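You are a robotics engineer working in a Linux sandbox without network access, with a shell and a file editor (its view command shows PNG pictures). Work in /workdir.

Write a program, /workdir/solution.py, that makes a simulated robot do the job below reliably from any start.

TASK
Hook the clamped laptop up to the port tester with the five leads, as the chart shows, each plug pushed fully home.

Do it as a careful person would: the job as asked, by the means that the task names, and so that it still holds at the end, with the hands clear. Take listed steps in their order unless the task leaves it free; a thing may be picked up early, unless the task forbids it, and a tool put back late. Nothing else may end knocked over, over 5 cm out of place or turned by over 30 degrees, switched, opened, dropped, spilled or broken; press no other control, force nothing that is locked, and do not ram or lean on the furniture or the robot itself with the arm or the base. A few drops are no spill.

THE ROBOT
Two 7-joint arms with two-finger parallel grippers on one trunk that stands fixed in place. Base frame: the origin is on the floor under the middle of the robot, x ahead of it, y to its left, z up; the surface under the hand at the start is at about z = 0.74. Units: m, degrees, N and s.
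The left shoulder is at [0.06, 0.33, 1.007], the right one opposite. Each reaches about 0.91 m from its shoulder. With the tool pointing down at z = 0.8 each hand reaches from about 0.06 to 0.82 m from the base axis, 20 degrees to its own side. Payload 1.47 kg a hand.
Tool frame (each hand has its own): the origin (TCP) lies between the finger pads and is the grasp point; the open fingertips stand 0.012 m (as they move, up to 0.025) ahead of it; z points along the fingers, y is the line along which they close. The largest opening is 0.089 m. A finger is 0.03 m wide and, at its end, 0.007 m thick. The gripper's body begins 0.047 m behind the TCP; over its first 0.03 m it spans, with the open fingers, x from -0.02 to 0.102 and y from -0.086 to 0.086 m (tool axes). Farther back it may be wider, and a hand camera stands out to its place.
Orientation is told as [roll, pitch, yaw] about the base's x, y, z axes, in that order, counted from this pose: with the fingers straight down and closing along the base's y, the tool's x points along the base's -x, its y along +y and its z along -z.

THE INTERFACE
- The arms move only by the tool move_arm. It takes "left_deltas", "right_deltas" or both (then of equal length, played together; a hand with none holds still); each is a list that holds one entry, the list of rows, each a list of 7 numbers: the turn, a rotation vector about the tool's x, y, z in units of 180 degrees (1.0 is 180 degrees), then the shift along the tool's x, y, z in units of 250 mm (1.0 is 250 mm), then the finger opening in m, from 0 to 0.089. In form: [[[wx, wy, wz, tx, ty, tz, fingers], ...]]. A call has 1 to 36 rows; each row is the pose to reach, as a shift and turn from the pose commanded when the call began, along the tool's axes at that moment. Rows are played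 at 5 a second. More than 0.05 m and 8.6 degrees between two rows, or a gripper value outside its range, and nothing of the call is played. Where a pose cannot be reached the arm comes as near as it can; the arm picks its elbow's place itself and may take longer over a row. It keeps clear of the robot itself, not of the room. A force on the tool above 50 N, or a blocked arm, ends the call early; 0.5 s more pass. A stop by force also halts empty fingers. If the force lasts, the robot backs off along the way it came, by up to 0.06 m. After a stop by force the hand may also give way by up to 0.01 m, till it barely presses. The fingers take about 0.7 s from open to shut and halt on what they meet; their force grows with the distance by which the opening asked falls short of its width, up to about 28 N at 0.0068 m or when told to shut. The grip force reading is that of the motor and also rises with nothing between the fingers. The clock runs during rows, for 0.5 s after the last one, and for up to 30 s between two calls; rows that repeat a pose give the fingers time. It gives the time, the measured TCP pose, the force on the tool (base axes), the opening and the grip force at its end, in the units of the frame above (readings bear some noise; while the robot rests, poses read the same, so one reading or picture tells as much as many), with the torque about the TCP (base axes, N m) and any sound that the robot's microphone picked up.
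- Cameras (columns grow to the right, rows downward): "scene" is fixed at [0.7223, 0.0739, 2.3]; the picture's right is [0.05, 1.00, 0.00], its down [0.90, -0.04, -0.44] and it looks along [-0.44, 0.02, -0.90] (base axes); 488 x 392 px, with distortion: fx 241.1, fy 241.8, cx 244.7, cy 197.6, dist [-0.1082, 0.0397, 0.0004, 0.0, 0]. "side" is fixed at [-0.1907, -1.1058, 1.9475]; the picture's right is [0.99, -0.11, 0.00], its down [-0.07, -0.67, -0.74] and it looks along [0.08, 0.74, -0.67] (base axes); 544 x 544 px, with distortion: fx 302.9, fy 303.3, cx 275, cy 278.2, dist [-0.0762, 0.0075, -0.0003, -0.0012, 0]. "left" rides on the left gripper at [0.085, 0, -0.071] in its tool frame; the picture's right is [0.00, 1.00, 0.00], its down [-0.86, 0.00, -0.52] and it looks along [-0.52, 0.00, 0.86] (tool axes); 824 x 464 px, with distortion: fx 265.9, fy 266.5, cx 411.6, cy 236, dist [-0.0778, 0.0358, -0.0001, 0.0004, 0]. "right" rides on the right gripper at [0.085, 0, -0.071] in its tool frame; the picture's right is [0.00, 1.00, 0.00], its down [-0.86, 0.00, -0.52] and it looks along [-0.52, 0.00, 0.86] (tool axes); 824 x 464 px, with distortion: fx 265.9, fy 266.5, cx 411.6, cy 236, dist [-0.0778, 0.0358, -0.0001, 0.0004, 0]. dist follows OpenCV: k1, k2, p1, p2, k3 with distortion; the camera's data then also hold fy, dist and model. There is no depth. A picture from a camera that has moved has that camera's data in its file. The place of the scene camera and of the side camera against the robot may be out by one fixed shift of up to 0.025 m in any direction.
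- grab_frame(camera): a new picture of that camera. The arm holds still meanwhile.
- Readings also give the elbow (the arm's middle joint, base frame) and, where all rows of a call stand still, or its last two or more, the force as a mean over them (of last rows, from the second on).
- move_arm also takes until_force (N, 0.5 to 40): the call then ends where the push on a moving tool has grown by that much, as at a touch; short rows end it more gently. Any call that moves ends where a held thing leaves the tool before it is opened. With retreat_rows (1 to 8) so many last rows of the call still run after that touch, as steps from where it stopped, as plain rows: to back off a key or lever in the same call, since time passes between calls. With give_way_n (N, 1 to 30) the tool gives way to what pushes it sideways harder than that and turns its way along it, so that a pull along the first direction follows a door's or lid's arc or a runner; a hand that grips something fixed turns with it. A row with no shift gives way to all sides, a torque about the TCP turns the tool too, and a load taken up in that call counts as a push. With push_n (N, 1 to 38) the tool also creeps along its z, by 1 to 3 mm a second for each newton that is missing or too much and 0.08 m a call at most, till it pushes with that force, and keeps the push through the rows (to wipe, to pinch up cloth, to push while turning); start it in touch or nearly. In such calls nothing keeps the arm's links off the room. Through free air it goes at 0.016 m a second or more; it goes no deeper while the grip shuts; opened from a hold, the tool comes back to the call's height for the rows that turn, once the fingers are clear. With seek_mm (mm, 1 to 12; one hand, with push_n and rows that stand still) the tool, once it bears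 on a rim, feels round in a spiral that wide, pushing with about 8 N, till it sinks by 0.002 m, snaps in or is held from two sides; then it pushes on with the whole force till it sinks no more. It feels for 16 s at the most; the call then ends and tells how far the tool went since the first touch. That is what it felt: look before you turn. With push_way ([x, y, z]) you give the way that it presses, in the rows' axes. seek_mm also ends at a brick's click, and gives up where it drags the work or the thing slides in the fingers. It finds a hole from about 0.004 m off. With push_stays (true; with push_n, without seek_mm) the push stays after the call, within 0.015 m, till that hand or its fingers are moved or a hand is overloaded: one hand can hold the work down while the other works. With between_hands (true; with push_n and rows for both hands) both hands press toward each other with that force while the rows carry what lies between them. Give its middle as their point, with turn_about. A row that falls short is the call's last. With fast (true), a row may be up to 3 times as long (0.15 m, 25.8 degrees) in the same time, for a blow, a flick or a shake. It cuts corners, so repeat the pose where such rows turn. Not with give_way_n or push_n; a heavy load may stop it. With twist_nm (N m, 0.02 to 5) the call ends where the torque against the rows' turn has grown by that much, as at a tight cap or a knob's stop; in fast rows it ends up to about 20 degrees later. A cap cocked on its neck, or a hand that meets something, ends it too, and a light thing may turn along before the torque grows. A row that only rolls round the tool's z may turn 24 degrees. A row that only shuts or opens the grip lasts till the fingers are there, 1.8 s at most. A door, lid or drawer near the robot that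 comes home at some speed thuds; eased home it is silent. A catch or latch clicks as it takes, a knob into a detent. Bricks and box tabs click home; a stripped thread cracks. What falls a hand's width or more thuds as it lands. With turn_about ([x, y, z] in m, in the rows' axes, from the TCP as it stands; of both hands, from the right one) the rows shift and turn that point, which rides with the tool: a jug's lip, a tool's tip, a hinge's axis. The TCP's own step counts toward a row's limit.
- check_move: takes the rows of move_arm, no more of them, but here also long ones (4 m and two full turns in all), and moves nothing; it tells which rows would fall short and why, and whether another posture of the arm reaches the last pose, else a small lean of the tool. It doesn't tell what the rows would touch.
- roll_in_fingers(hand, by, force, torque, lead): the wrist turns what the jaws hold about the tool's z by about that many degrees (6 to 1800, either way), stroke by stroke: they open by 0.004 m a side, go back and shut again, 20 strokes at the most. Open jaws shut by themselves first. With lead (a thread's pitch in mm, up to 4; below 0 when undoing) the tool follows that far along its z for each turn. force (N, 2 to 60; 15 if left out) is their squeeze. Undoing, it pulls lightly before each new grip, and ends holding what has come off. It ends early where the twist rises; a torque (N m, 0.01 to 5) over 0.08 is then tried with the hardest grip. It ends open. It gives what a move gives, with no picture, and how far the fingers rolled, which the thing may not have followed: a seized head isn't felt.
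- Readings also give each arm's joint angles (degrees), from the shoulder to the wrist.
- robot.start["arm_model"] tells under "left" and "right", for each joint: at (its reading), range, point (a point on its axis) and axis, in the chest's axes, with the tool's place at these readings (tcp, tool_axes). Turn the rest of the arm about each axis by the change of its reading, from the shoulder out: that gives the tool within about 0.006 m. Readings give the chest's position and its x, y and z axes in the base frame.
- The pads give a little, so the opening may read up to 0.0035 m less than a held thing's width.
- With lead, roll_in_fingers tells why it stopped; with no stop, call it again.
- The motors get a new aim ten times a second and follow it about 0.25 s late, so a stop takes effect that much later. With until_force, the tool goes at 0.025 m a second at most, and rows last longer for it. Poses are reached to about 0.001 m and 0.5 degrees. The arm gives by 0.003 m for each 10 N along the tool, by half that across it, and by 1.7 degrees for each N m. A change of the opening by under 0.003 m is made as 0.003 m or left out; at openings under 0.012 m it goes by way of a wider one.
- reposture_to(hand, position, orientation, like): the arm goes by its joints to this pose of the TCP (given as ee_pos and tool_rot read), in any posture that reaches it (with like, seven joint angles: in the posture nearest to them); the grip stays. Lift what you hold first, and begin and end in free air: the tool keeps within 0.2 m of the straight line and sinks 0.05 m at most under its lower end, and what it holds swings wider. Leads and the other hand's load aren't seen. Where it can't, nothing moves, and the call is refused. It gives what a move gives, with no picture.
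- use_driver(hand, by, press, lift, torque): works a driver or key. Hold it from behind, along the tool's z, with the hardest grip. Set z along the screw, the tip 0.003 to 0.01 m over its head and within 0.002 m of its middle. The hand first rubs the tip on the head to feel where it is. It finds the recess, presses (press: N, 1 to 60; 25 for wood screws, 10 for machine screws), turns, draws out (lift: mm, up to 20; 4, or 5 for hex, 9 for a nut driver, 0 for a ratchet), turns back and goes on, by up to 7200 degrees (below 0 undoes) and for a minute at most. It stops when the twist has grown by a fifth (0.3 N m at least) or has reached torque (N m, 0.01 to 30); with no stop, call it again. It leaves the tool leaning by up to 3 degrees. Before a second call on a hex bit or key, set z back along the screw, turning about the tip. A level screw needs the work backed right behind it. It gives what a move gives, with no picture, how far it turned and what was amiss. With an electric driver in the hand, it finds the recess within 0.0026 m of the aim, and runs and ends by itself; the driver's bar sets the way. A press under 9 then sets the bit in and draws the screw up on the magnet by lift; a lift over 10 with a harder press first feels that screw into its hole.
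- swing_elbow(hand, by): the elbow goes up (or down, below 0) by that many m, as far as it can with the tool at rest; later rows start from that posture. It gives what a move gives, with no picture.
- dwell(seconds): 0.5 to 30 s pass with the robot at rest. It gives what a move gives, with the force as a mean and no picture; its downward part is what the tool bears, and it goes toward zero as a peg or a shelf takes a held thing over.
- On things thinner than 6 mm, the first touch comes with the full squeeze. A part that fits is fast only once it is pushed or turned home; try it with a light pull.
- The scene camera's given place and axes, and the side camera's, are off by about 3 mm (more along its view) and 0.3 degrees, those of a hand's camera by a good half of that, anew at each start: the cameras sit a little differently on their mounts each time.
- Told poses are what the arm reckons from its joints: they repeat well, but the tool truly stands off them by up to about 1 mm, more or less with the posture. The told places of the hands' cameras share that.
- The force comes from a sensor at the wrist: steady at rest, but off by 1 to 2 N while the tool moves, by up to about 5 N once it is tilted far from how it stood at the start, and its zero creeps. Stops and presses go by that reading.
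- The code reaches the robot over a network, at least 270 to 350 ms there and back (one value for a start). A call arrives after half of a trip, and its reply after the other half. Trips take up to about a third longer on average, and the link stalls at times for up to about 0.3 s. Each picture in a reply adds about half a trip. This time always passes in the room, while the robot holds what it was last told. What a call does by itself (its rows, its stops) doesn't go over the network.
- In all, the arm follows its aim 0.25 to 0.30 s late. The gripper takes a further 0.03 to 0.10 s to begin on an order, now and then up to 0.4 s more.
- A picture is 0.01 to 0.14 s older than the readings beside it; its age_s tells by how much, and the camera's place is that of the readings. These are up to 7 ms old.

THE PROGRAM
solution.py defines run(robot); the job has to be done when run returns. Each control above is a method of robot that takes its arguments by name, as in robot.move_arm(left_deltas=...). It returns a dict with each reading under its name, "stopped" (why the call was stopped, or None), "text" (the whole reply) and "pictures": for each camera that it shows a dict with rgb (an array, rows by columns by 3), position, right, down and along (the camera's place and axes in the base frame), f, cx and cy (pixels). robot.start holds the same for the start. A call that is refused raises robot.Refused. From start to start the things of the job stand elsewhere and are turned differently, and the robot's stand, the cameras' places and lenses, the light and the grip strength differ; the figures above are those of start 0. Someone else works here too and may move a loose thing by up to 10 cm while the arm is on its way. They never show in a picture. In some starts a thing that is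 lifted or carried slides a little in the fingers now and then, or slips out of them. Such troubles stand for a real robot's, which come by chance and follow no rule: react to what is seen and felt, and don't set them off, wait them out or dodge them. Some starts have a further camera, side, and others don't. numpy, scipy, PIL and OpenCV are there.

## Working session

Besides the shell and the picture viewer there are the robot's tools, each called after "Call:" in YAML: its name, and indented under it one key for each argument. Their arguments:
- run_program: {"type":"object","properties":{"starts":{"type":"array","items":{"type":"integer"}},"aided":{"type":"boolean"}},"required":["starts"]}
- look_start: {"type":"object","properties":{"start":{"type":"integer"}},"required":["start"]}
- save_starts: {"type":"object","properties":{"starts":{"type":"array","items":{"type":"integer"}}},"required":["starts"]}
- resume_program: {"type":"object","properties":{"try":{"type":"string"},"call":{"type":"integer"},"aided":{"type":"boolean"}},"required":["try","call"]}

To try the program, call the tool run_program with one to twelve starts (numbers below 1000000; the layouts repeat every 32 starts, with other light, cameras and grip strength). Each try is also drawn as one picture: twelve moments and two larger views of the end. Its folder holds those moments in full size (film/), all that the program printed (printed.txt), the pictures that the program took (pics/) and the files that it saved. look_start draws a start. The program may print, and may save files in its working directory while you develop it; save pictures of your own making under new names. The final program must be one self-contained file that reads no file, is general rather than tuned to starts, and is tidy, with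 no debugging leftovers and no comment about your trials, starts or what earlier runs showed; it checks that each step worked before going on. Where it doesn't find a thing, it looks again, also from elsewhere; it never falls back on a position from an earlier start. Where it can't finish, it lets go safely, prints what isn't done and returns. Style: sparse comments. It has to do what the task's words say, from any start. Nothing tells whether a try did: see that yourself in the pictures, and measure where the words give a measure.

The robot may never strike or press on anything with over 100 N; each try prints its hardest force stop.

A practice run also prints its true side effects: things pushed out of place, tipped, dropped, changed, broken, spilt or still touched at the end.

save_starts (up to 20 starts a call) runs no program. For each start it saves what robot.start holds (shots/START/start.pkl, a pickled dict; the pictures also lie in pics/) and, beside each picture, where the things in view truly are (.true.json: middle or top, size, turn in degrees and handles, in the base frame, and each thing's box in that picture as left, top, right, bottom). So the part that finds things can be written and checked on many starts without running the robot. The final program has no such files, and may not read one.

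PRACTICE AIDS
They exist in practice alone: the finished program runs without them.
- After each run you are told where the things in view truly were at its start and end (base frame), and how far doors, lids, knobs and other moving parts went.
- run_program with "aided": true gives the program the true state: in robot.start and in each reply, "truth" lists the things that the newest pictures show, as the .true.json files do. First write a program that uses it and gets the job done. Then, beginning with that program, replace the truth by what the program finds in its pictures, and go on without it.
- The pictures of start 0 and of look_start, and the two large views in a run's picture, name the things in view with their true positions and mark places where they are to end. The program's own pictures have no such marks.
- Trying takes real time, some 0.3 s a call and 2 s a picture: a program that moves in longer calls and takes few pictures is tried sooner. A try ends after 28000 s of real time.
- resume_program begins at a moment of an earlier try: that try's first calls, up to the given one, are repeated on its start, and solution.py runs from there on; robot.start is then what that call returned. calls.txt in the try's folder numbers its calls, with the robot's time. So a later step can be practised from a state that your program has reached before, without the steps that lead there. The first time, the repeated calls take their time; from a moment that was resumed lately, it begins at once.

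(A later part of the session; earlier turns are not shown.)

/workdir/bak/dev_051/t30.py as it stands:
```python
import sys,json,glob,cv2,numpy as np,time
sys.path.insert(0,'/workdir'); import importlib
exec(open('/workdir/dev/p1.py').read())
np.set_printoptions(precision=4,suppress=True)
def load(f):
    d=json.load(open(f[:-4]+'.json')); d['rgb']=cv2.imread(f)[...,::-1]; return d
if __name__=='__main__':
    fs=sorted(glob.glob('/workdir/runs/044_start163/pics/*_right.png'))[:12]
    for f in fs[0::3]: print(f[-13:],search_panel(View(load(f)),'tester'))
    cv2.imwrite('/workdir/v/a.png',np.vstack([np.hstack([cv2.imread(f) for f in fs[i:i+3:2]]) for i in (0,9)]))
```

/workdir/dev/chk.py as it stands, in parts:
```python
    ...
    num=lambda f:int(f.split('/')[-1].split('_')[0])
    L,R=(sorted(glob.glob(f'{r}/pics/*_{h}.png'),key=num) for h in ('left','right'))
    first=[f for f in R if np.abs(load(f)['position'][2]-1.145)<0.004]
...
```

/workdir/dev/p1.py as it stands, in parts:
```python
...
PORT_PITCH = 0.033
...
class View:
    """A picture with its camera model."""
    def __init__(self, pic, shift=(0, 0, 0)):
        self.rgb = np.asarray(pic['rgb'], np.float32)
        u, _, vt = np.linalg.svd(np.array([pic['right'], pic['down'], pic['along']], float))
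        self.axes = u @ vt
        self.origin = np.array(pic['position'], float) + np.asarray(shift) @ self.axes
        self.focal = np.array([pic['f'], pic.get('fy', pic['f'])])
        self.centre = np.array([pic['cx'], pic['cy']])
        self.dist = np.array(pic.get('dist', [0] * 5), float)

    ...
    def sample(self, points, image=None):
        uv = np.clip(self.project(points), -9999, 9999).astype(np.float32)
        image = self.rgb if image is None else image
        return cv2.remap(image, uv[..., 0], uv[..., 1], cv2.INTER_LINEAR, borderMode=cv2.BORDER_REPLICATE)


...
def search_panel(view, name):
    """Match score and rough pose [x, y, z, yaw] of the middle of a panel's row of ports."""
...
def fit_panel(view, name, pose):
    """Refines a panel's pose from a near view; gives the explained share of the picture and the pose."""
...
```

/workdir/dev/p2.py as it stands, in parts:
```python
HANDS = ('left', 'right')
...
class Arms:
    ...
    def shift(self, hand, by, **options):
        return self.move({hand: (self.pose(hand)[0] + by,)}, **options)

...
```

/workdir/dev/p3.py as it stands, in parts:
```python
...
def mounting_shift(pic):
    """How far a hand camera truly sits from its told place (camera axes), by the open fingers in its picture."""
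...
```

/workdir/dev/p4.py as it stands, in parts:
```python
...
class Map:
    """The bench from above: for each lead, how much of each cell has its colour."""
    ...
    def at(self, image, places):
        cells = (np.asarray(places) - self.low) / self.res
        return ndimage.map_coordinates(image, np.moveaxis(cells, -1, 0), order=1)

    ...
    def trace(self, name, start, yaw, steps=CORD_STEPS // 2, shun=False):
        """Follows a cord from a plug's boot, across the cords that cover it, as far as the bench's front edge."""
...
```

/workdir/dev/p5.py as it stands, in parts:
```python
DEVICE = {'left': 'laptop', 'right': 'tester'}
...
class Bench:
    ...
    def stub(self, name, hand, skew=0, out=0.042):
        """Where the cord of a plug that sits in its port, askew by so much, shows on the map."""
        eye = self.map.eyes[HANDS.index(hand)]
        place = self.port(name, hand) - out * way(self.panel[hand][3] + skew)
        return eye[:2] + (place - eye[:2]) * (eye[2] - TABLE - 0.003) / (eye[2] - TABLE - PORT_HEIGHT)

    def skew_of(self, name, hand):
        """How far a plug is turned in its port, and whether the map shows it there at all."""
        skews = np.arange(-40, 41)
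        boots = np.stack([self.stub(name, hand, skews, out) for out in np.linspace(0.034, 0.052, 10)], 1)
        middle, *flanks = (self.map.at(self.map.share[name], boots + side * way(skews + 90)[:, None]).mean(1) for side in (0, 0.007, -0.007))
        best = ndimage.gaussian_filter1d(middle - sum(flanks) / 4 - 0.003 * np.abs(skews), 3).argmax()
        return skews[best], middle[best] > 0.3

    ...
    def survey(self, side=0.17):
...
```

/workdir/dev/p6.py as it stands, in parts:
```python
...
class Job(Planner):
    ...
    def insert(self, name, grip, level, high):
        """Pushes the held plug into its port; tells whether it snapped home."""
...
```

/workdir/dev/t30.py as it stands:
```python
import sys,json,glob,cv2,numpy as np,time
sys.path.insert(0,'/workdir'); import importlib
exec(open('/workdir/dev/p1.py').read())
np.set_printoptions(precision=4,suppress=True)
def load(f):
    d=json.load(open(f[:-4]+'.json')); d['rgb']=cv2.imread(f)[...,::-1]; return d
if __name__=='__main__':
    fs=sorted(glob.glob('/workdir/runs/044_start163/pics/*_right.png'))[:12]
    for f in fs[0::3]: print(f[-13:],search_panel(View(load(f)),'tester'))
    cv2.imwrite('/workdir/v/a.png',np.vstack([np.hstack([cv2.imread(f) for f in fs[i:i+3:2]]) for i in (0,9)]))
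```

Call:
run_program:
  starts: [641674,267351,972617,285923,914483,365219,488393,628522,44626,764773,460845,98751]

```text
start 641674: the program ran to its end; ended at 970 s after 455 calls; force stops 0; side effects: none; picture: runs/059_start641674/film.png
truly, at the start (base frame, m): power lead middle [0.467, 0.105, 0.743]; power plug middle [0.594, 0.156, 0.746], turned -80.0 degrees; power plug middle [0.604, 0.098, 0.746], turned -80.0 degrees; network lead middle [0.542, -0.347, 0.743]; network plug middle [0.649, -0.259, 0.747], turned -62.0 degrees; network plug middle [0.676, -0.31, 0.747], turned -62.0 degrees; video lead middle [0.453, -0.068, 0.743]; video plug middle [0.59, -0.067, 0.746], turned -101.0 degrees; video plug middle [0.578, -0.123, 0.746], turned -101.0 degrees; data lead middle [0.539, 0.19, 0.743]; data plug middle [0.665, 0.235, 0.745], turned -77.0 degrees; data plug middle [0.678, 0.179, 0.745], turned -77.0 degrees; sound lead middle [0.52, -0.183, 0.743]; sound plug middle [0.649, -0.129, 0.745], turned -79.0 degrees; sound plug middle [0.66, -0.186, 0.745], turned -79.0 degrees
truly, at the end (base frame, m): power lead middle [0.619, 0.079, 0.759]; power plug middle [0.721, 0.242, 0.782], turned -89.0 degrees; power plug middle [0.721, -0.084, 0.781], turned -90.0 degrees; network lead middle [0.618, 0.047, 0.763]; network plug middle [0.722, 0.209, 0.782], turned -90.0 degrees; network plug middle [0.722, -0.117, 0.782], turned -90.0 degrees; video lead middle [0.619, 0.013, 0.757]; video plug middle [0.72, 0.176, 0.781], turned -90.0 degrees; video plug middle [0.72, -0.15, 0.781], turned -90.0 degrees; data lead middle [0.63, -0.035, 0.763]; data plug middle [0.72, 0.143, 0.781], turned -90.0 degrees; data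 plug middle [0.72, -0.216, 0.781], turned -90.0 degrees; sound lead middle [0.63, -0.07, 0.76]; sound plug middle [0.723, 0.11, 0.782], turned -89.0 degrees; sound plug middle [0.723, -0.249, 0.782], turned -90.0 degrees; swab tube middle [0.725, -0.387, 0.784], turned -90.0 degrees

start 267351: the program ran to its end; ended at 1030 s after 481 calls; force stops 0; side effects: none; picture: runs/059_start267351/film.png
truly, at the start (base frame, m): power lead middle [0.377, 0.13, 0.744]; power plug middle [0.493, 0.207, 0.746], turned -68.0 degrees; power plug middle [0.502, 0.171, 0.746], turned -61.0 degrees; network lead middle [0.444, -0.245, 0.743]; network plug middle [0.567, -0.182, 0.747], turned -75.0 degrees; network plug middle [0.583, -0.238, 0.747], turned -75.0 degrees; video lead middle [0.388, 0.102, 0.745]; video plug middle [0.519, 0.067, 0.746], turned -122.0 degrees; video plug middle [0.495, 0.016, 0.746], turned -110.0 degrees; data lead middle [0.398, 0.3, 0.743]; data plug middle [0.533, 0.322, 0.745], turned -93.0 degrees; data plug middle [0.531, 0.265, 0.745], turned -93.0 degrees; sound lead middle [0.437, -0.059, 0.743]; sound plug middle [0.573, -0.027, 0.745], turned -89.0 degrees; sound plug middle [0.574, -0.085, 0.745], turned -89.0 degrees; swab tube middle [0.625, -0.337, 0.784], turned -90.0 degrees
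truly, at the end (base frame, m): power lead middle [0.519, 0.13, 0.761]; power plug middle [0.621, -0.034, 0.782], turned 90.0 degrees; power plug middle [0.621, 0.293, 0.782], turned 90.0 degrees; network lead middle [0.518, 0.096, 0.764]; network plug middle [0.622, 0.26, 0.782], turned -90.0 degrees; network plug middle [0.622, -0.066, 0.782], turned -90.0 degrees; video lead middle [0.519, 0.063, 0.759]; video plug middle [0.62, 0.227, 0.781], turned -90.0 degrees; video plug middle [0.62, -0.099, 0.781], turned -90.0 degrees; data lead middle [0.53, 0.014, 0.764]; data plug middle [0.62, 0.193, 0.781], turned -90.0 degrees; data plug middle [0.62, -0.165, 0.781], turned -90.0 degrees; sound lead middle [0.53, -0.02, 0.761]; sound plug middle [0.623, 0.161, 0.782], turned -90.0 degrees; sound plug middle [0.623, -0.199, 0.782], turned -90.0 degrees; swab tube middle [0.625, -0.337, 0.784], turned -90.0 degrees

start 972617: the program ran to its end; ended at 1546 s after 716 calls; force stops 0; side effects: none; picture: runs/059_start972617/film.png
truly, at the start (base frame, m): power lead middle [0.473, 0.009, 0.744]; power plug middle [0.563, 0.112, 0.746], turned -52.0 degrees; power plug middle [0.598, 0.067, 0.746], turned -54.0 degrees; network lead middle [0.433, -0.314, 0.743]; network plug middle [0.552, -0.241, 0.747], turned -70.0 degrees; network plug middle [0.571, -0.295, 0.747], turned -70.0 degrees; video lead middle [0.405, 0.015, 0.745]; video plug middle [0.532, 0.059, 0.746], turned -81.0 degrees; video plug middle [0.544, 0.004, 0.746], turned -89.0 degrees; data lead middle [0.341, 0.22, 0.743]; data plug middle [0.47, 0.268, 0.745], turned -82.0 degrees; data plug middle [0.478, 0.211, 0.745], turned -82.0 degrees; sound lead middle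 [0.435, -0.039, 0.744]; sound plug middle [0.573, -0.041, 0.746], turned -106.0 degrees; sound plug middle [0.563, -0.098, 0.745], turned -101.0 degrees; swab tube middle [0.625, -0.387, 0.784], turned -90.0 degrees
truly, at the end (base frame, m): power lead middle [0.519, 0.076, 0.762]; power plug middle [0.62, 0.243, 0.781], turned -90.0 degrees; power plug middle [0.621, -0.084, 0.782], turned -91.0 degrees; network lead middle [0.52, 0.048, 0.758]; network plug middle [0.622, 0.209, 0.781], turned -90.0 degrees; network plug middle [0.622, -0.116, 0.782], turned -90.0 degrees; video lead middle [0.524, 0.014, 0.772]; video plug middle [0.62, 0.176, 0.782], turned -89.0 degrees; video plug middle [0.62, -0.15, 0.782], turned 91.0 degrees; data lead middle [0.532, -0.037, 0.761]; data plug middle [0.62, 0.143, 0.781], turned -90.0 degrees; data plug middle [0.62, -0.215, 0.782], turned -90.0 degrees; sound lead middle [0.533, -0.053, 0.768]; sound plug middle [0.623, -0.249, 0.782], turned 89.0 degrees; sound plug middle [0.623, 0.111, 0.782], turned 90.0 degrees; swab tube middle [0.625, -0.387, 0.784], turned -90.0 degrees

start 285923: the program ran to its end; ended at 794 s after 375 calls; force stops 0; side effects: none; picture: runs/059_start285923/film.png
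truly, at the start (base frame, m): power lead middle [0.474, 0.041, 0.743]; power plug middle [0.594, 0.106, 0.746], turned -79.0 degrees; power plug middle [0.613, 0.051, 0.746], turned -74.0 degrees; network lead middle [0.491, -0.351, 0.743]; network plug middle [0.621, -0.304, 0.747], turned -82.0 degrees; network plug middle [0.629, -0.362, 0.747], turned -82.0 degrees; video lead middle [0.45, 0.034, 0.745]; video plug middle [0.572, -0.038, 0.746], turned -131.0 degrees; video plug middle [0.523, -0.079, 0.746], turned -129.0 degrees; data lead middle [0.508, 0.296, 0.743]; data plug middle [0.632, 0.239, 0.745], turned -127.0 degrees; data plug middle [0.598, 0.193, 0.745], turned -127.0 degrees; sound lead middle [0.473, -0.153, 0.743]; sound plug middle [0.613, -0.148, 0.745], turned -100.0 degrees; sound plug middle [0.603, -0.205, 0.745], turned -100.0 degrees; swab tube middle [0.675, -0.437, 0.784], turned -90.0 degrees
truly, at the end (base frame, m): power lead middle [0.569, 0.03, 0.759]; power plug middle [0.671, 0.193, 0.781], turned -90.0 degrees; power plug middle [0.671, -0.134, 0.781], turned -90.0 degrees; network lead middle [0.569, -0.005, 0.762]; network plug middle [0.672, 0.159, 0.782], turned -90.0 degrees; network plug middle [0.673, -0.167, 0.782], turned -90.0 degrees; video lead middle [0.569, -0.036, 0.76]; video plug middle [0.67, 0.126, 0.782], turned -88.0 degrees; video plug middle [0.671, -0.2, 0.782], turned -90.0 degrees; data lead middle [0.58, -0.086, 0.765]; data plug middle [0.67, 0.093, 0.782], turned -90.0 degrees; data plug middle [0.671, -0.266, 0.781], turned -90.0 degrees; sound lead middle [0.58, -0.119, 0.762]; sound plug middle [0.673, 0.061, 0.782], turned -89.0 degrees; sound plug middle [0.673, -0.299, 0.782],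 turned -91.0 degrees; swab tube middle [0.675, -0.437, 0.784], turned -90.0 degrees

start 914483: the program ran to its end; ended at 822 s after 405 calls; force stops 0; side effects: none; picture: runs/059_start914483/film.png
truly, at the start (base frame, m): power lead middle [0.458, 0.103, 0.746]; power plug middle [0.591, 0.124, 0.746], turned -95.0 degrees; power plug middle [0.586, 0.066, 0.746], turned -95.0 degrees; network lead middle [0.405, -0.191, 0.743]; network plug middle [0.537, -0.148, 0.747], turned -84.0 degrees; network plug middle [0.543, -0.205, 0.747], turned -84.0 degrees; video lead middle [0.385, 0.099, 0.743]; video plug middle [0.518, 0.067, 0.746], turned -116.0 degrees; video plug middle [0.493, 0.014, 0.746], turned -116.0 degrees; data lead middle [0.471, 0.281, 0.743]; data plug middle [0.602, 0.24, 0.745], turned -120.0 degrees; data plug middle [0.573, 0.19, 0.745], turned -120.0 degrees; sound lead middle [0.432, -0.013, 0.743]; sound plug middle [0.575, -0.03, 0.745], turned -123.0 degrees; sound plug middle [0.544, -0.079, 0.745], turned -123.0 degrees; swab tube middle [0.625, -0.337, 0.784], turned -90.0 degrees
truly, at the end (base frame, m): power lead middle [0.52, 0.126, 0.76]; power plug middle [0.62, 0.293, 0.781], turned -90.0 degrees; power plug middle [0.621, -0.034, 0.782], turned -90.0 degrees; network lead middle [0.518, 0.096, 0.762]; network plug middle [0.622, 0.259, 0.782], turned -90.0 degrees; network plug middle [0.622, -0.066, 0.782], turned -90.0 degrees; video lead middle [0.521, 0.059, 0.76]; video plug middle [0.62, 0.226, 0.782], turned -89.0 degrees; video plug middle [0.62, -0.1, 0.782], turned -89.0 degrees; data lead middle [0.53, 0.014, 0.764]; data plug middle [0.62, 0.193, 0.782], turned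 -90.0 degrees; data plug middle [0.62, -0.165, 0.782], turned -90.0 degrees; sound lead middle [0.53, -0.023, 0.762]; sound plug middle [0.623, 0.161, 0.782], turned -90.0 degrees; sound plug middle [0.623, -0.199, 0.782], turned -90.0 degrees; swab tube middle [0.625, -0.337, 0.784], turned -90.0 degrees

start 365219: the program ran to its end; ended at 869 s after 412 calls; force stops 0; side effects: none; picture: runs/059_start365219/film.png
truly, at the start (base frame, m): power lead middle [0.474, 0.041, 0.743]; power plug middle [0.594, 0.106, 0.746], turned -79.0 degrees; power plug middle [0.613, 0.051, 0.746], turned -74.0 degrees; network lead middle [0.491, -0.351, 0.743]; network plug middle [0.621, -0.304, 0.747], turned -82.0 degrees; network plug middle [0.629, -0.362, 0.747], turned -82.0 degrees; video lead middle [0.45, 0.034, 0.745]; video plug middle [0.572, -0.038, 0.746], turned -131.0 degrees; video plug middle [0.523, -0.079, 0.746], turned -129.0 degrees; data lead middle [0.508, 0.296, 0.743]; data plug middle [0.632, 0.239, 0.745], turned -127.0 degrees; data plug middle [0.598, 0.193, 0.745], turned -127.0 degrees; sound lead middle [0.473, -0.153, 0.743]; sound plug middle [0.613, -0.148, 0.745], turned -100.0 degrees; sound plug middle [0.603, -0.205, 0.745], turned -100.0 degrees; swab tube middle [0.675, -0.437, 0.784], turned -90.0 degrees
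truly, at the end (base frame, m): power lead middle [0.569, 0.03, 0.759]; power plug middle [0.671, 0.193, 0.781], turned -90.0 degrees; power plug middle [0.671, -0.134, 0.782], turned -90.0 degrees; network lead middle [0.569, -0.004, 0.762]; network plug middle [0.672, 0.159, 0.782], turned -90.0 degrees; network plug middle [0.672, -0.167, 0.782], turned -90.0 degrees; video lead middle [0.569, -0.036, 0.761]; video plug middle [0.67, 0.126, 0.782], turned -89.0 degrees; video plug middle [0.67, -0.2, 0.782], turned -89.0 degrees; data lead middle [0.58, -0.086, 0.765]; data plug middle [0.67, 0.093, 0.781], turned -90.0 degrees; data plug middle [0.671, -0.266, 0.781], turned -90.0 degrees; sound lead middle [0.58, -0.119, 0.762]; sound plug middle [0.673, 0.061, 0.782], turned -89.0 degrees; sound plug middle [0.673, -0.299, 0.782], turned -90.0 degrees; swab tube middle [0.675, -0.437, 0.784], turned -90.0 degrees

start 488393: the program ran to its end; ended at 806 s after 357 calls; force stops 0; side effects: none; picture: runs/059_start488393/film.png
truly, at the start (base frame, m): power lead middle [0.473, 0.009, 0.744]; power plug middle [0.563, 0.112, 0.746], turned -52.0 degrees; power plug middle [0.598, 0.067, 0.746], turned -54.0 degrees; network lead middle [0.433, -0.314, 0.743]; network plug middle [0.552, -0.241, 0.747], turned -70.0 degrees; network plug middle [0.571, -0.295, 0.747], turned -70.0 degrees; video lead middle [0.405, 0.015, 0.745]; video plug middle [0.532, 0.059, 0.746], turned -81.0 degrees; video plug middle [0.544, 0.004, 0.746], turned -89.0 degrees; data lead middle [0.341, 0.22, 0.743]; data plug middle [0.47, 0.268, 0.745], turned -82.0 degrees; data plug middle [0.478, 0.211, 0.745], turned -82.0 degrees; sound lead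 middle [0.435, -0.039, 0.744]; sound plug middle [0.573, -0.041, 0.746], turned -106.0 degrees; sound plug middle [0.563, -0.098, 0.745], turned -101.0 degrees; swab tube middle [0.625, -0.387, 0.784], turned -90.0 degrees
truly, at the end (base frame, m): power lead middle [0.519, 0.076, 0.761]; power plug middle [0.62, 0.243, 0.781], turned -90.0 degrees; power plug middle [0.621, -0.084, 0.782], turned -90.0 degrees; network lead middle [0.519, 0.046, 0.76]; network plug middle [0.622, 0.21, 0.782], turned -90.0 degrees; network plug middle [0.623, -0.117, 0.782], turned -90.0 degrees; video lead middle [0.523, 0.014, 0.761]; video plug middle [0.62, 0.177, 0.781], turned -90.0 degrees; video plug middle [0.62, -0.15, 0.782], turned 91.0 degrees; data lead middle [0.531, -0.036, 0.762]; data plug middle [0.62, 0.144, 0.782], turned -90.0 degrees; data plug middle [0.621, -0.216, 0.782], turned -90.0 degrees; sound lead middle [0.531, -0.069, 0.759]; sound plug middle [0.623, 0.111, 0.782], turned -89.0 degrees; sound plug middle [0.623, -0.249, 0.782], turned -90.0 degrees; swab tube middle [0.625, -0.387, 0.784], turned -90.0 degrees

start 628522: the program ran to its end; ended at 897 s after 426 calls; force stops 0; side effects: none; picture: runs/059_start628522/film.png
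truly, at the start (base frame, m): power lead middle [0.467, 0.105, 0.743]; power plug middle [0.594, 0.156, 0.746], turned -80.0 degrees; power plug middle [0.604, 0.099, 0.746], turned -80.0 degrees; network lead middle [0.542, -0.347, 0.743]; network plug middle [0.649, -0.258, 0.747], turned -62.0 degrees; network plug middle [0.676, -0.31, 0.747], turned -62.0 degrees; video lead middle [0.453, -0.068, 0.743]; video plug middle [0.59, -0.066, 0.746], turned -101.0 degrees; video plug middle [0.578, -0.123, 0.746], turned -101.0 degrees; data lead middle [0.539, 0.191, 0.743]; data plug middle [0.665, 0.236, 0.745], turned -77.0 degrees; data plug middle [0.678, 0.179, 0.745], turned -77.0 degrees; sound lead middle [0.52, -0.183, 0.743]; sound plug middle [0.649, -0.129, 0.745], turned -79.0 degrees; sound plug middle [0.66, -0.186, 0.745], turned -79.0 degrees
truly, at the end (base frame, m): power lead middle [0.619, 0.079, 0.76]; power plug middle [0.721, 0.242, 0.782], turned -89.0 degrees; power plug middle [0.721, -0.084, 0.782], turned -91.0 degrees; network lead middle [0.618, 0.046, 0.763]; network plug middle [0.722, 0.21, 0.782], turned -90.0 degrees; network plug middle [0.723, -0.116, 0.782], turned -90.0 degrees; video lead middle [0.62, 0.012, 0.759]; video plug middle [0.72, 0.177, 0.782], turned -90.0 degrees; video plug middle [0.72, -0.15, 0.782], turned -89.0 degrees; data lead middle [0.63, -0.035, 0.764]; data plug middle [0.72, 0.144, 0.782], turned -90.0 degrees; data plug middle [0.72, -0.216, 0.781], turned -90.0 degrees; sound lead middle [0.63, -0.069, 0.76]; sound plug middle [0.723, 0.111, 0.782], turned -90.0 degrees; sound plug middle [0.723, -0.249, 0.782], turned -91.0 degrees; swab tube middle [0.725, -0.387, 0.784], turned -90.0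 degrees

start 44626: the program ran to its end; ended at 775 s after 366 calls; force stops 0; side effects: none; picture: runs/059_start44626/film.png
truly, at the start (base frame, m): power lead middle [0.494, 0.147, 0.743]; power plug middle [0.601, 0.159, 0.746], turned -62.0 degrees; power plug middle [0.628, 0.108, 0.746], turned -62.0 degrees; network lead middle [0.418, -0.184, 0.743]; network plug middle [0.537, -0.111, 0.747], turned -70.0 degrees; network plug middle [0.556, -0.166, 0.747], turned -70.0 degrees; video lead middle [0.387, 0.093, 0.743]; video plug middle [0.522, 0.117, 0.746], turned -92.0 degrees; video plug middle [0.52, 0.059, 0.746], turned -92.0 degrees; data lead middle [0.302, 0.34, 0.741]; data plug middle [0.437, 0.362, 0.745], turned -93.0 degrees; data plug middle [0.434, 0.304, 0.745], turned -93.0 degrees; sound lead middle [0.427, -0.074, 0.743]; sound plug middle [0.54, 0.008, 0.745], turned -66.0 degrees; sound plug middle [0.564, -0.045, 0.745], turned -66.0 degrees; swab tube middle [0.625, -0.287, 0.784], turned -90.0 degrees
truly, at the end (base frame, m): power lead middle [0.546, 0.171, 0.769]; power plug middle [0.621, 0.016, 0.782], turned -91.0 degrees; power plug middle [0.621, 0.342, 0.782], turned 90.0 degrees; network lead middle [0.519, 0.146, 0.762]; network plug middle [0.622, 0.309, 0.782], turned -90.0 degrees; network plug middle [0.622, -0.017, 0.782], turned -90.0 degrees; video lead middle [0.52, 0.113, 0.76]; video plug middle [0.62, 0.276, 0.782], turned -90.0 degrees; video plug middle [0.62, -0.05, 0.782], turned -89.0 degrees; data lead middle [0.53, 0.063, 0.764]; data plug middle [0.62, 0.243, 0.782], turned -90.0 degrees; data plug middle [0.62, -0.116, 0.781], turned -90.0 degrees; sound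 lead middle [0.53, 0.031, 0.76]; sound plug middle [0.623, 0.21, 0.782], turned -89.0 degrees; sound plug middle [0.623, -0.149, 0.782], turned -91.0 degrees; swab tube middle [0.625, -0.287, 0.784], turned -90.0 degrees

start 764773: the program ran to its end; ended at 834 s after 380 calls; force stops 0; side effects: none; picture: runs/059_start764773/film.png
truly, at the start (base frame, m): power lead middle [0.543, 0.146, 0.743]; power plug middle [0.681, 0.176, 0.746], turned -98.0 degrees; power plug middle [0.673, 0.119, 0.746], turned -98.0 degrees; network lead middle [0.516, -0.252, 0.743]; network plug middle [0.655, -0.239, 0.747], turned -97.0 degrees; network plug middle [0.648, -0.297, 0.747], turned -97.0 degrees; video lead middle [0.508, -0.082, 0.743]; video plug middle [0.617, 0.001, 0.746], turned -66.0 degrees; video plug middle [0.642, -0.051, 0.746], turned -69.0 degrees; data lead middle [0.482, 0.233, 0.743]; data plug middle [0.618, 0.25, 0.745], turned -95.0 degrees; data plug middle [0.613, 0.192, 0.745], turned -95.0 degrees; sound lead middle [0.525, -0.124, 0.745]; sound plug middle [0.659, -0.118, 0.745], turned -99.0 degrees; sound plug middle [0.66, -0.174, 0.745], turned -101.0 degrees; screen cloth middle [0.525, -0.525, 0.756], its own corners [[0.497, -0.408, 0.741], [0.529, -0.502, 0.741], [0.615, -0.65, 0.743], [0.46, -0.497, 0.742]], 28% lying open
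truly, at the end (base frame, m): power lead middle [0.62, 0.076, 0.759]; power plug middle [0.721, 0.243, 0.782], turned -90.0 degrees; power plug middle [0.721, -0.084, 0.781], turned -90.0 degrees; network lead middle [0.619, 0.046, 0.762]; network plug middle [0.722, 0.21, 0.782], turned -90.0 degrees; network plug middle [0.723, -0.117, 0.782], turned -90.0 degrees; video lead middle [0.618, 0.012, 0.762]; video plug middle [0.72, 0.176, 0.782], turned -89.0 degrees; video plug middle [0.72, -0.149, 0.781], turned -90.0 degrees; data lead middle [0.63, -0.036, 0.764]; data plug middle [0.72, 0.143, 0.781], turned -90.0 degrees; data plug middle [0.72, -0.216, 0.781], turned -90.0 degrees; sound lead middle [0.634, -0.066, 0.765]; sound plug middle [0.723, -0.248, 0.782], turned -91.0 degrees; sound plug middle [0.723, 0.111, 0.782], turned 90.0 degrees; swab tube middle [0.725, -0.387, 0.784], turned -90.0 degrees

start 460845: the program ran to its end; ended at 869 s after 392 calls; force stops 0; side effects: none; picture: runs/059_start460845/film.png
truly, at the start (base frame, m): power lead middle [0.359, 0.096, 0.742]; power plug middle [0.492, 0.124, 0.746], turned -86.0 degrees; power plug middle [0.495, 0.07, 0.746], turned -87.0 degrees; network lead middle [0.468, -0.279, 0.743]; network plug middle [0.601, -0.236, 0.747], turned -84.0 degrees; network plug middle [0.607, -0.294, 0.747], turned -84.0 degrees; video lead middle [0.475, 0.026, 0.744]; video plug middle [0.611, 0.029, 0.746], turned -99.0 degrees; video plug middle [0.602, -0.028, 0.746], turned -99.0 degrees; data lead middle [0.493, 0.149, 0.743]; data plug middle [0.611, 0.183, 0.745], turned -67.0 degrees; data plug middle [0.634, 0.13, 0.745], turned -67.0 degrees; sound lead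 middle [0.492, -0.115, 0.743]; sound plug middle [0.631, -0.127, 0.745], turned -107.0 degrees; sound plug middle [0.614, -0.183, 0.745], turned -107.0 degrees
truly, at the end (base frame, m): power lead middle [0.572, 0.079, 0.76]; power plug middle [0.671, -0.084, 0.781], turned 89.0 degrees; power plug middle [0.671, 0.242, 0.781], turned 90.0 degrees; network lead middle [0.568, 0.047, 0.762]; network plug middle [0.672, 0.209, 0.782], turned -90.0 degrees; network plug middle [0.672, -0.117, 0.782], turned -90.0 degrees; video lead middle [0.57, 0.013, 0.756]; video plug middle [0.67, 0.176, 0.782], turned -88.0 degrees; video plug middle [0.67, -0.15, 0.782], turned -90.0 degrees; data lead middle [0.608, -0.038, 0.767]; data plug middle [0.67, -0.216, 0.781], turned -90.0 degrees; data plug middle [0.67, 0.143, 0.781], turned -90.0 degrees; sound lead middle [0.579, -0.069, 0.762]; sound plug middle [0.673, 0.11, 0.782], turned -90.0 degrees; sound plug middle [0.673, -0.249, 0.782], turned -90.0 degrees; swab tube middle [0.675, -0.387, 0.784], turned -90.0 degrees

start 98751: the program ran to its end; ended at 714 s after 339 calls; force stops 0; side effects: none; picture: runs/059_start98751/film.png
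truly, at the start (base frame, m): power lead middle [0.36, 0.079, 0.742]; power plug middle [0.497, 0.07, 0.746], turned -106.0 degrees; power plug middle [0.481, 0.014, 0.746], turned -106.0 degrees; network lead middle [0.401, -0.211, 0.744]; network plug middle [0.536, -0.177, 0.747], turned -87.0 degrees; network plug middle [0.538, -0.235, 0.747], turned -87.0 degrees; video lead middle [0.447, -0.05, 0.743]; video plug middle [0.573, 0.002, 0.746], turned -80.0 degrees; video plug middle [0.584, -0.055, 0.746], turned -80.0 degrees; data lead middle [0.502, 0.204, 0.743]; data plug middle [0.589, 0.309, 0.745], turned -52.0 degrees; data plug middle [0.625, 0.264, 0.745], turned -52.0 degrees; sound lead middle [0.472, -0.178, 0.743]; sound plug middle [0.601, -0.126, 0.745], turned -80.0 degrees; sound plug middle [0.612, -0.183, 0.745], turned -80.0 degrees; swab tube middle [0.675, -0.387, 0.784], turned -90.0 degrees
truly, at the end (base frame, m): power lead middle [0.569, 0.079, 0.759]; power plug middle [0.67, 0.243, 0.782], turned -90.0 degrees; power plug middle [0.671, -0.084, 0.781], turned -90.0 degrees; network lead middle [0.569, 0.046, 0.761]; network plug middle [0.672, 0.209, 0.782], turned -90.0 degrees; network plug middle [0.672, -0.116, 0.782], turned -90.0 degrees; video lead middle [0.57, 0.013, 0.758]; video plug middle [0.67, 0.176, 0.781], turned -90.0 degrees; video plug middle [0.67, -0.15, 0.782], turned -89.0 degrees; data lead middle [0.607, -0.036, 0.775]; data plug middle [0.67, -0.215, 0.782], turned -90.0 degrees; data plug middle [0.67, 0.144, 0.782], turned -89.0 degrees; sound lead middle [0.579, -0.069, 0.763]; sound plug middle [0.673, 0.111, 0.782], turned -90.0 degrees; sound plug middle [0.673, -0.249, 0.782], turned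 -90.0 degrees; swab tube middle [0.675, -0.387, 0.784], turned -90.0 degrees
```

```bash
cd /workdir; python dev/chk.py 059; cat runs/059_*/printed.txt; cmp solution.py runs/059_start98751/solution.py && echo same
```

```text
same
```

View /workdir/v/a.png

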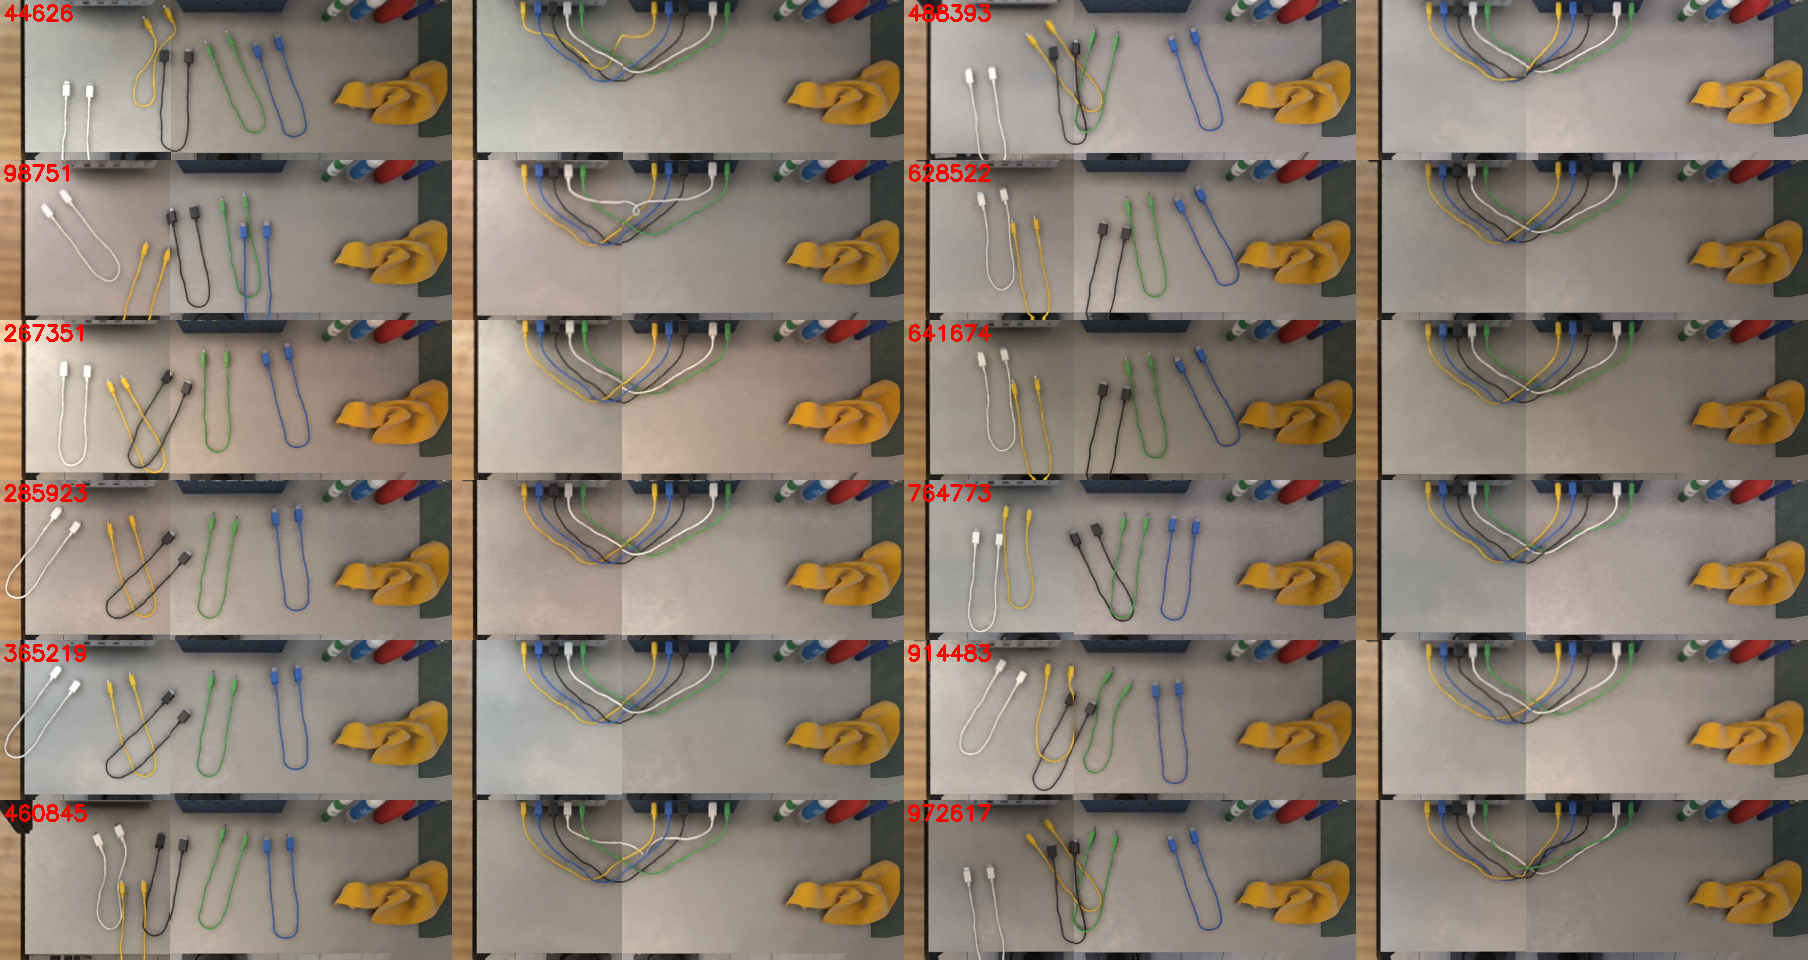

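```bash
cd /workdir; cat > dev/seq.py <<'EOF'
# seq.py RUN : every survey of a try from above
import sys,glob,cv2,numpy as np
sys.path.insert(0,'/workdir/dev')
from t30 import *
r='/workdir/runs/'+sys.argv[1]
num=lambda f:int(f.split('/')[-1].split('_')[0])
L,R=([f for f in sorted(glob.glob(f'{r}/pics/*_{h}.png'),key=num)] for h in ('left','right'))
_,p=search_panel(View(load(R[0])),'tester')
L,R=([f for f in F if abs(load(f)['position'][2]-1.145)<0.004] for F in (L,R))
g=np.stack(np.meshgrid(np.arange(p[0]+.02,p[0]-.37,-.0022),np.arange(p[1]+.5,p[1]-.25,-.0022),[.745],indexing='ij'),-1)[:,:,0]
ims=[]
for k,(l,q) in enumerate(zip(L,R)):
    im=np.where((g[...,1]>p[1]+.155)[...,None],View(load(l)).sample(g),View(load(q)).sample(g))[...,::-1].astype(np.uint8).copy()
    cv2.putText(im,f'{k} #{num(l)}',(3,170),0,.55,(0,0,255),2); ims.append(im)
ims+=[ims[0]*0]*(-len(ims)%5)
cv2.imwrite('/workdir/v/a.png',np.vstack([np.hstack(ims[i:i+5]) for i in range(0,len(ims),5)]))
EOF
python dev/seq.py 059_start972617
```

```text
(no output)
```

View /workdir/v/a.png

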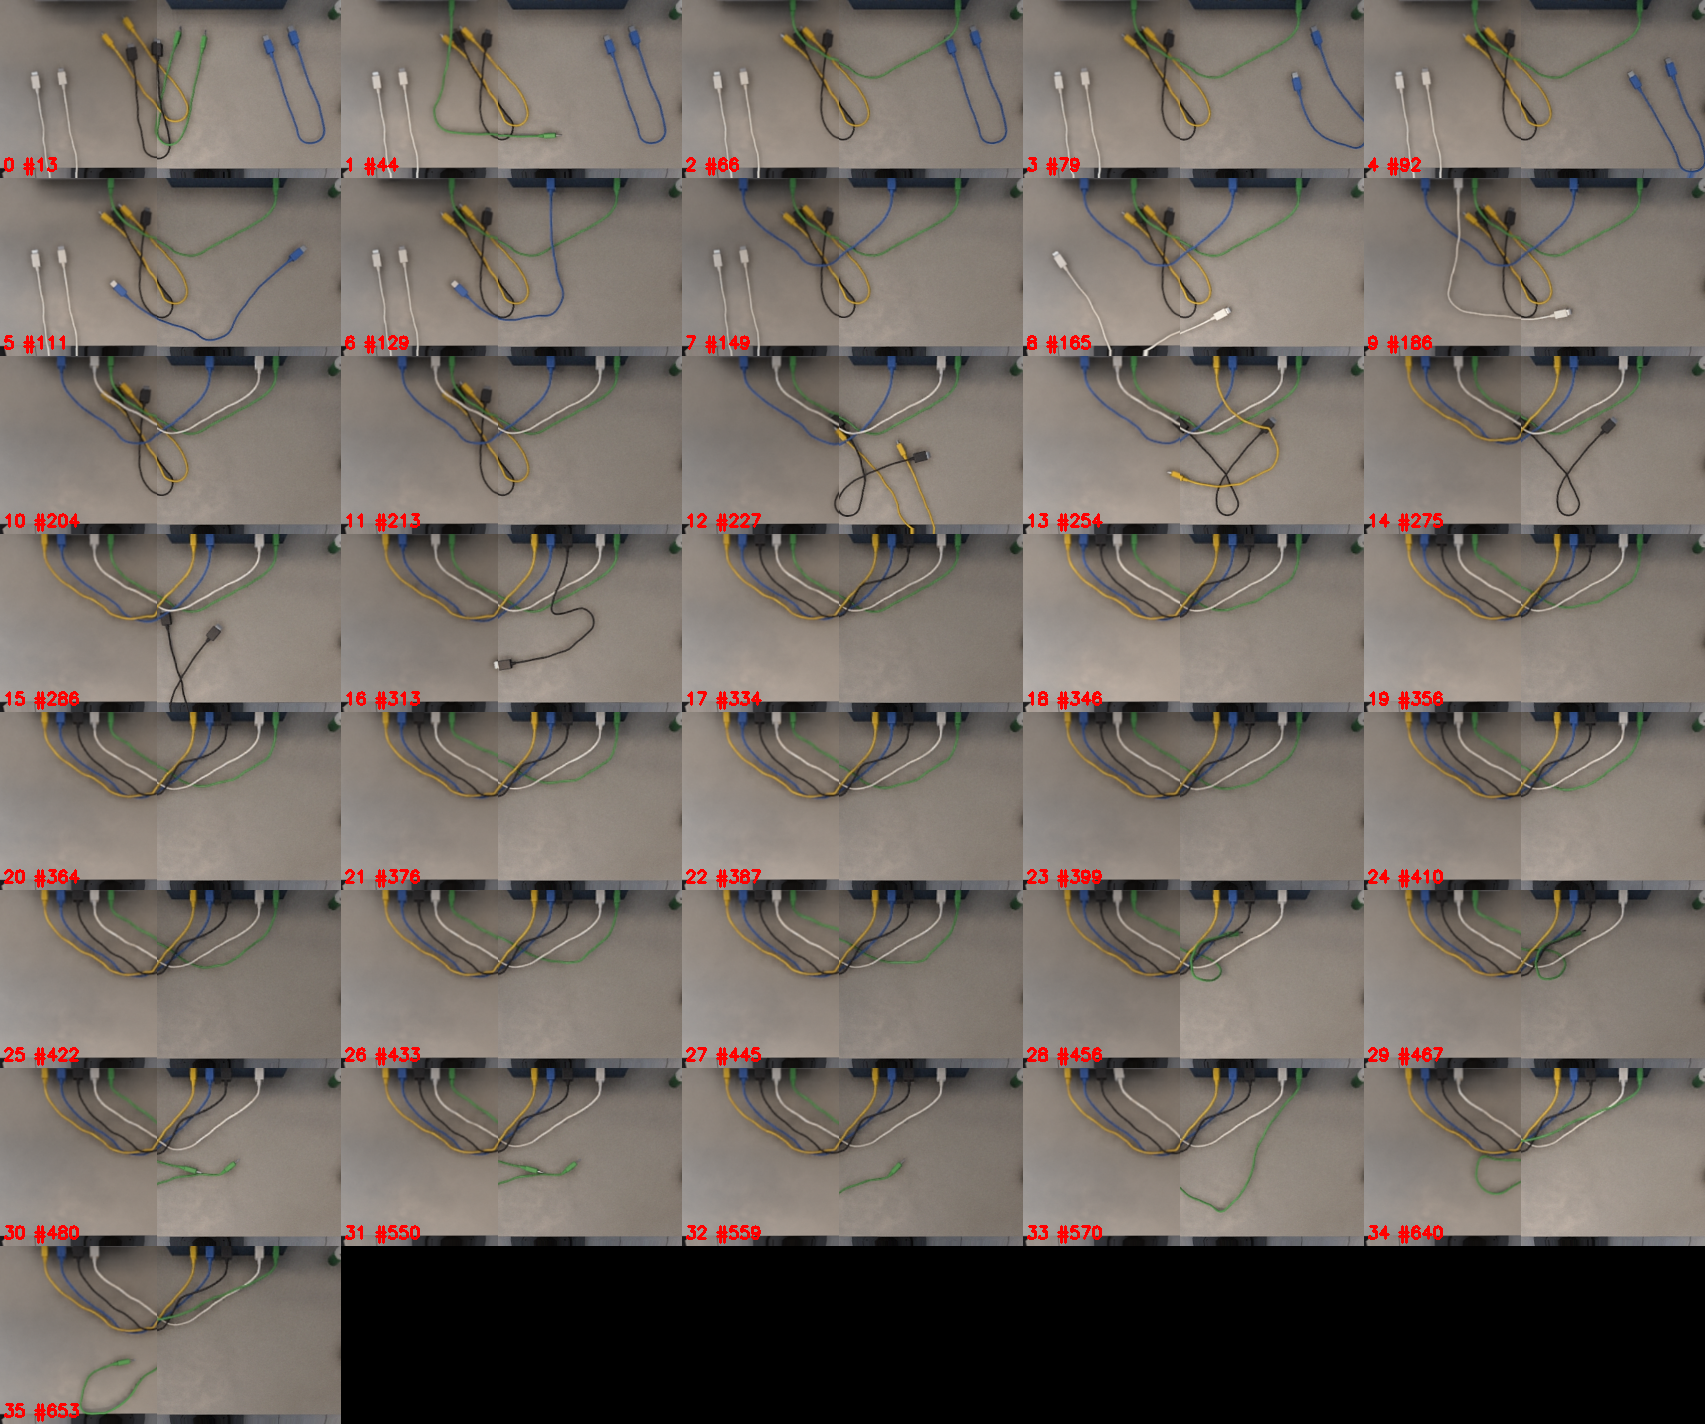

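```bash
cd /workdir; cat > dev/off.py <<'EOF'
# offline Job on the pictures of a try
import sys,glob,json,cv2
exec(''.join(open(f'/workdir/dev/p{i}.py').read() for i in range(1,7)))
np.set_printoptions(precision=3,suppress=True,linewidth=200)
def load(f):
    d=json.load(open(f[:-4]+'.json')); d['rgb']=cv2.imread(f)[...,::-1]; return d
num=lambda f:int(f.split('/')[-1].split('_')[0])
class Rb: start={}
class Off(Job):
    def __init__(s,run):
        super().__init__(Rb()); F={h:sorted(glob.glob(f'/workdir/runs/{run}/pics/*_{h}.png'),key=num) for h in HANDS}
        for h,fs in F.items():
            p=search_panel(View(load(fs[0])),DEVICE[h])[1]; s.shift[h]=mounting_shift(load(fs[1]))[1]; v=View(load(fs[2]),s.shift[h])
            s.panel[h]=max((fit_panel(v,DEVICE[h],p+[d,k*PORT_PITCH,0,0]) for d in (0,-.009,.009) for k in (0,-1,1)),key=lambda f:f[0])[1]
        hi=lambda f:json.load(open(f[:-4]+'.json'))['position'][2]>1.1
        s.pairs=[dict(left=l,right=r) for l in F['left'][1:] for r in F['right'][1:] if 0<num(r)-num(l)<3 and hi(l) and hi(r)]
    def step_back(s,side=0): pass
    def view(s,h): return View(load(s.pairs[s.k][h]),s.shift[h])
    def look(s,k): s.k=k; s.survey()
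    def mapped(s,k):
        s.k=k; c=np.array([s.face,s.middle]); s.map=Map([s.view(h) for h in HANDS],c+[-0.35,-0.52],c+[0.02,0.44],0.001,s.hidden)
EOF
cat > /tmp/a.py <<'EOF'
exec(open('/workdir/dev/off.py').read())
j=Off('059_start972617'); print(len(j.pairs))
for k in range(1,20):
    j.mapped(k); o=[]
    for port in (('sound','left'),('sound','right')):
        skew,shows=j.skew_of(*port); cord=j.map.trace(port[0],j.stub(*port,skew),skew)
        skews=np.array([skew]); boots=np.stack([j.stub(*port,skews,out) for out in np.linspace(0.034,0.052,10)],1)
        o.append((int(skew),bool(shows),round(float(j.map.at(j.map.share['sound'],boots).mean()),2),len(cord),round(float(cord[0,0]-cord[:,0].min()),3)))
    print(k,num(j.pairs[k]['left']),o)
EOF
python /tmp/a.py
```

```text
39
1 44 [(-1, True, 0.87, 58, 0.222), (-1, False, 0.0, 2, 0.004)]
2 66 [(0, True, 0.85, 58, 0.131), (-1, True, 0.86, 58, 0.129)]
3 79 [(0, True, 0.86, 7, 0.024), (-1, True, 0.91, 58, 0.129)]
4 92 [(0, True, 0.78, 8, 0.025), (0, True, 0.83, 58, 0.13)]
5 111 [(0, True, 0.79, 7, 0.024), (0, True, 0.84, 58, 0.129)]
6 129 [(0, True, 0.84, 7, 0.024), (-1, True, 0.87, 58, 0.129)]
7 149 [(0, True, 0.81, 7, 0.023), (-1, True, 0.85, 58, 0.129)]
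8 165 [(0, True, 0.85, 58, 0.131), (0, True, 0.84, 58, 0.129)]
9 186 [(0, True, 0.86, 6, 0.02), (0, True, 0.87, 58, 0.129)]
10 204 [(0, True, 0.85, 58, 0.13), (0, True, 0.86, 58, 0.129)]
11 213 [(0, True, 0.84, 58, 0.132), (-1, True, 0.89, 58, 0.129)]
12 227 [(0, True, 0.76, 58, 0.13), (-1, True, 0.87, 58, 0.13)]
13 254 [(0, True, 0.79, 58, 0.131), (-1, True, 0.84, 58, 0.13)]
14 275 [(0, True, 0.8, 58, 0.13), (-1, True, 0.84, 58, 0.13)]
15 286 [(0, True, 0.83, 58, 0.13), (-1, True, 0.86, 58, 0.129)]
16 313 [(1, True, 0.83, 58, 0.13), (-1, True, 0.88, 58, 0.129)]
17 334 [(1, True, 0.84, 58, 0.131), (-1, True, 0.91, 58, 0.13)]
18 346 [(2, True, 0.73, 58, 0.128), (-1, True, 0.9, 58, 0.127)]
19 356 [(2, True, 0.69, 58, 0.12), (-1, True, 0.84, 58, 0.121)]
```

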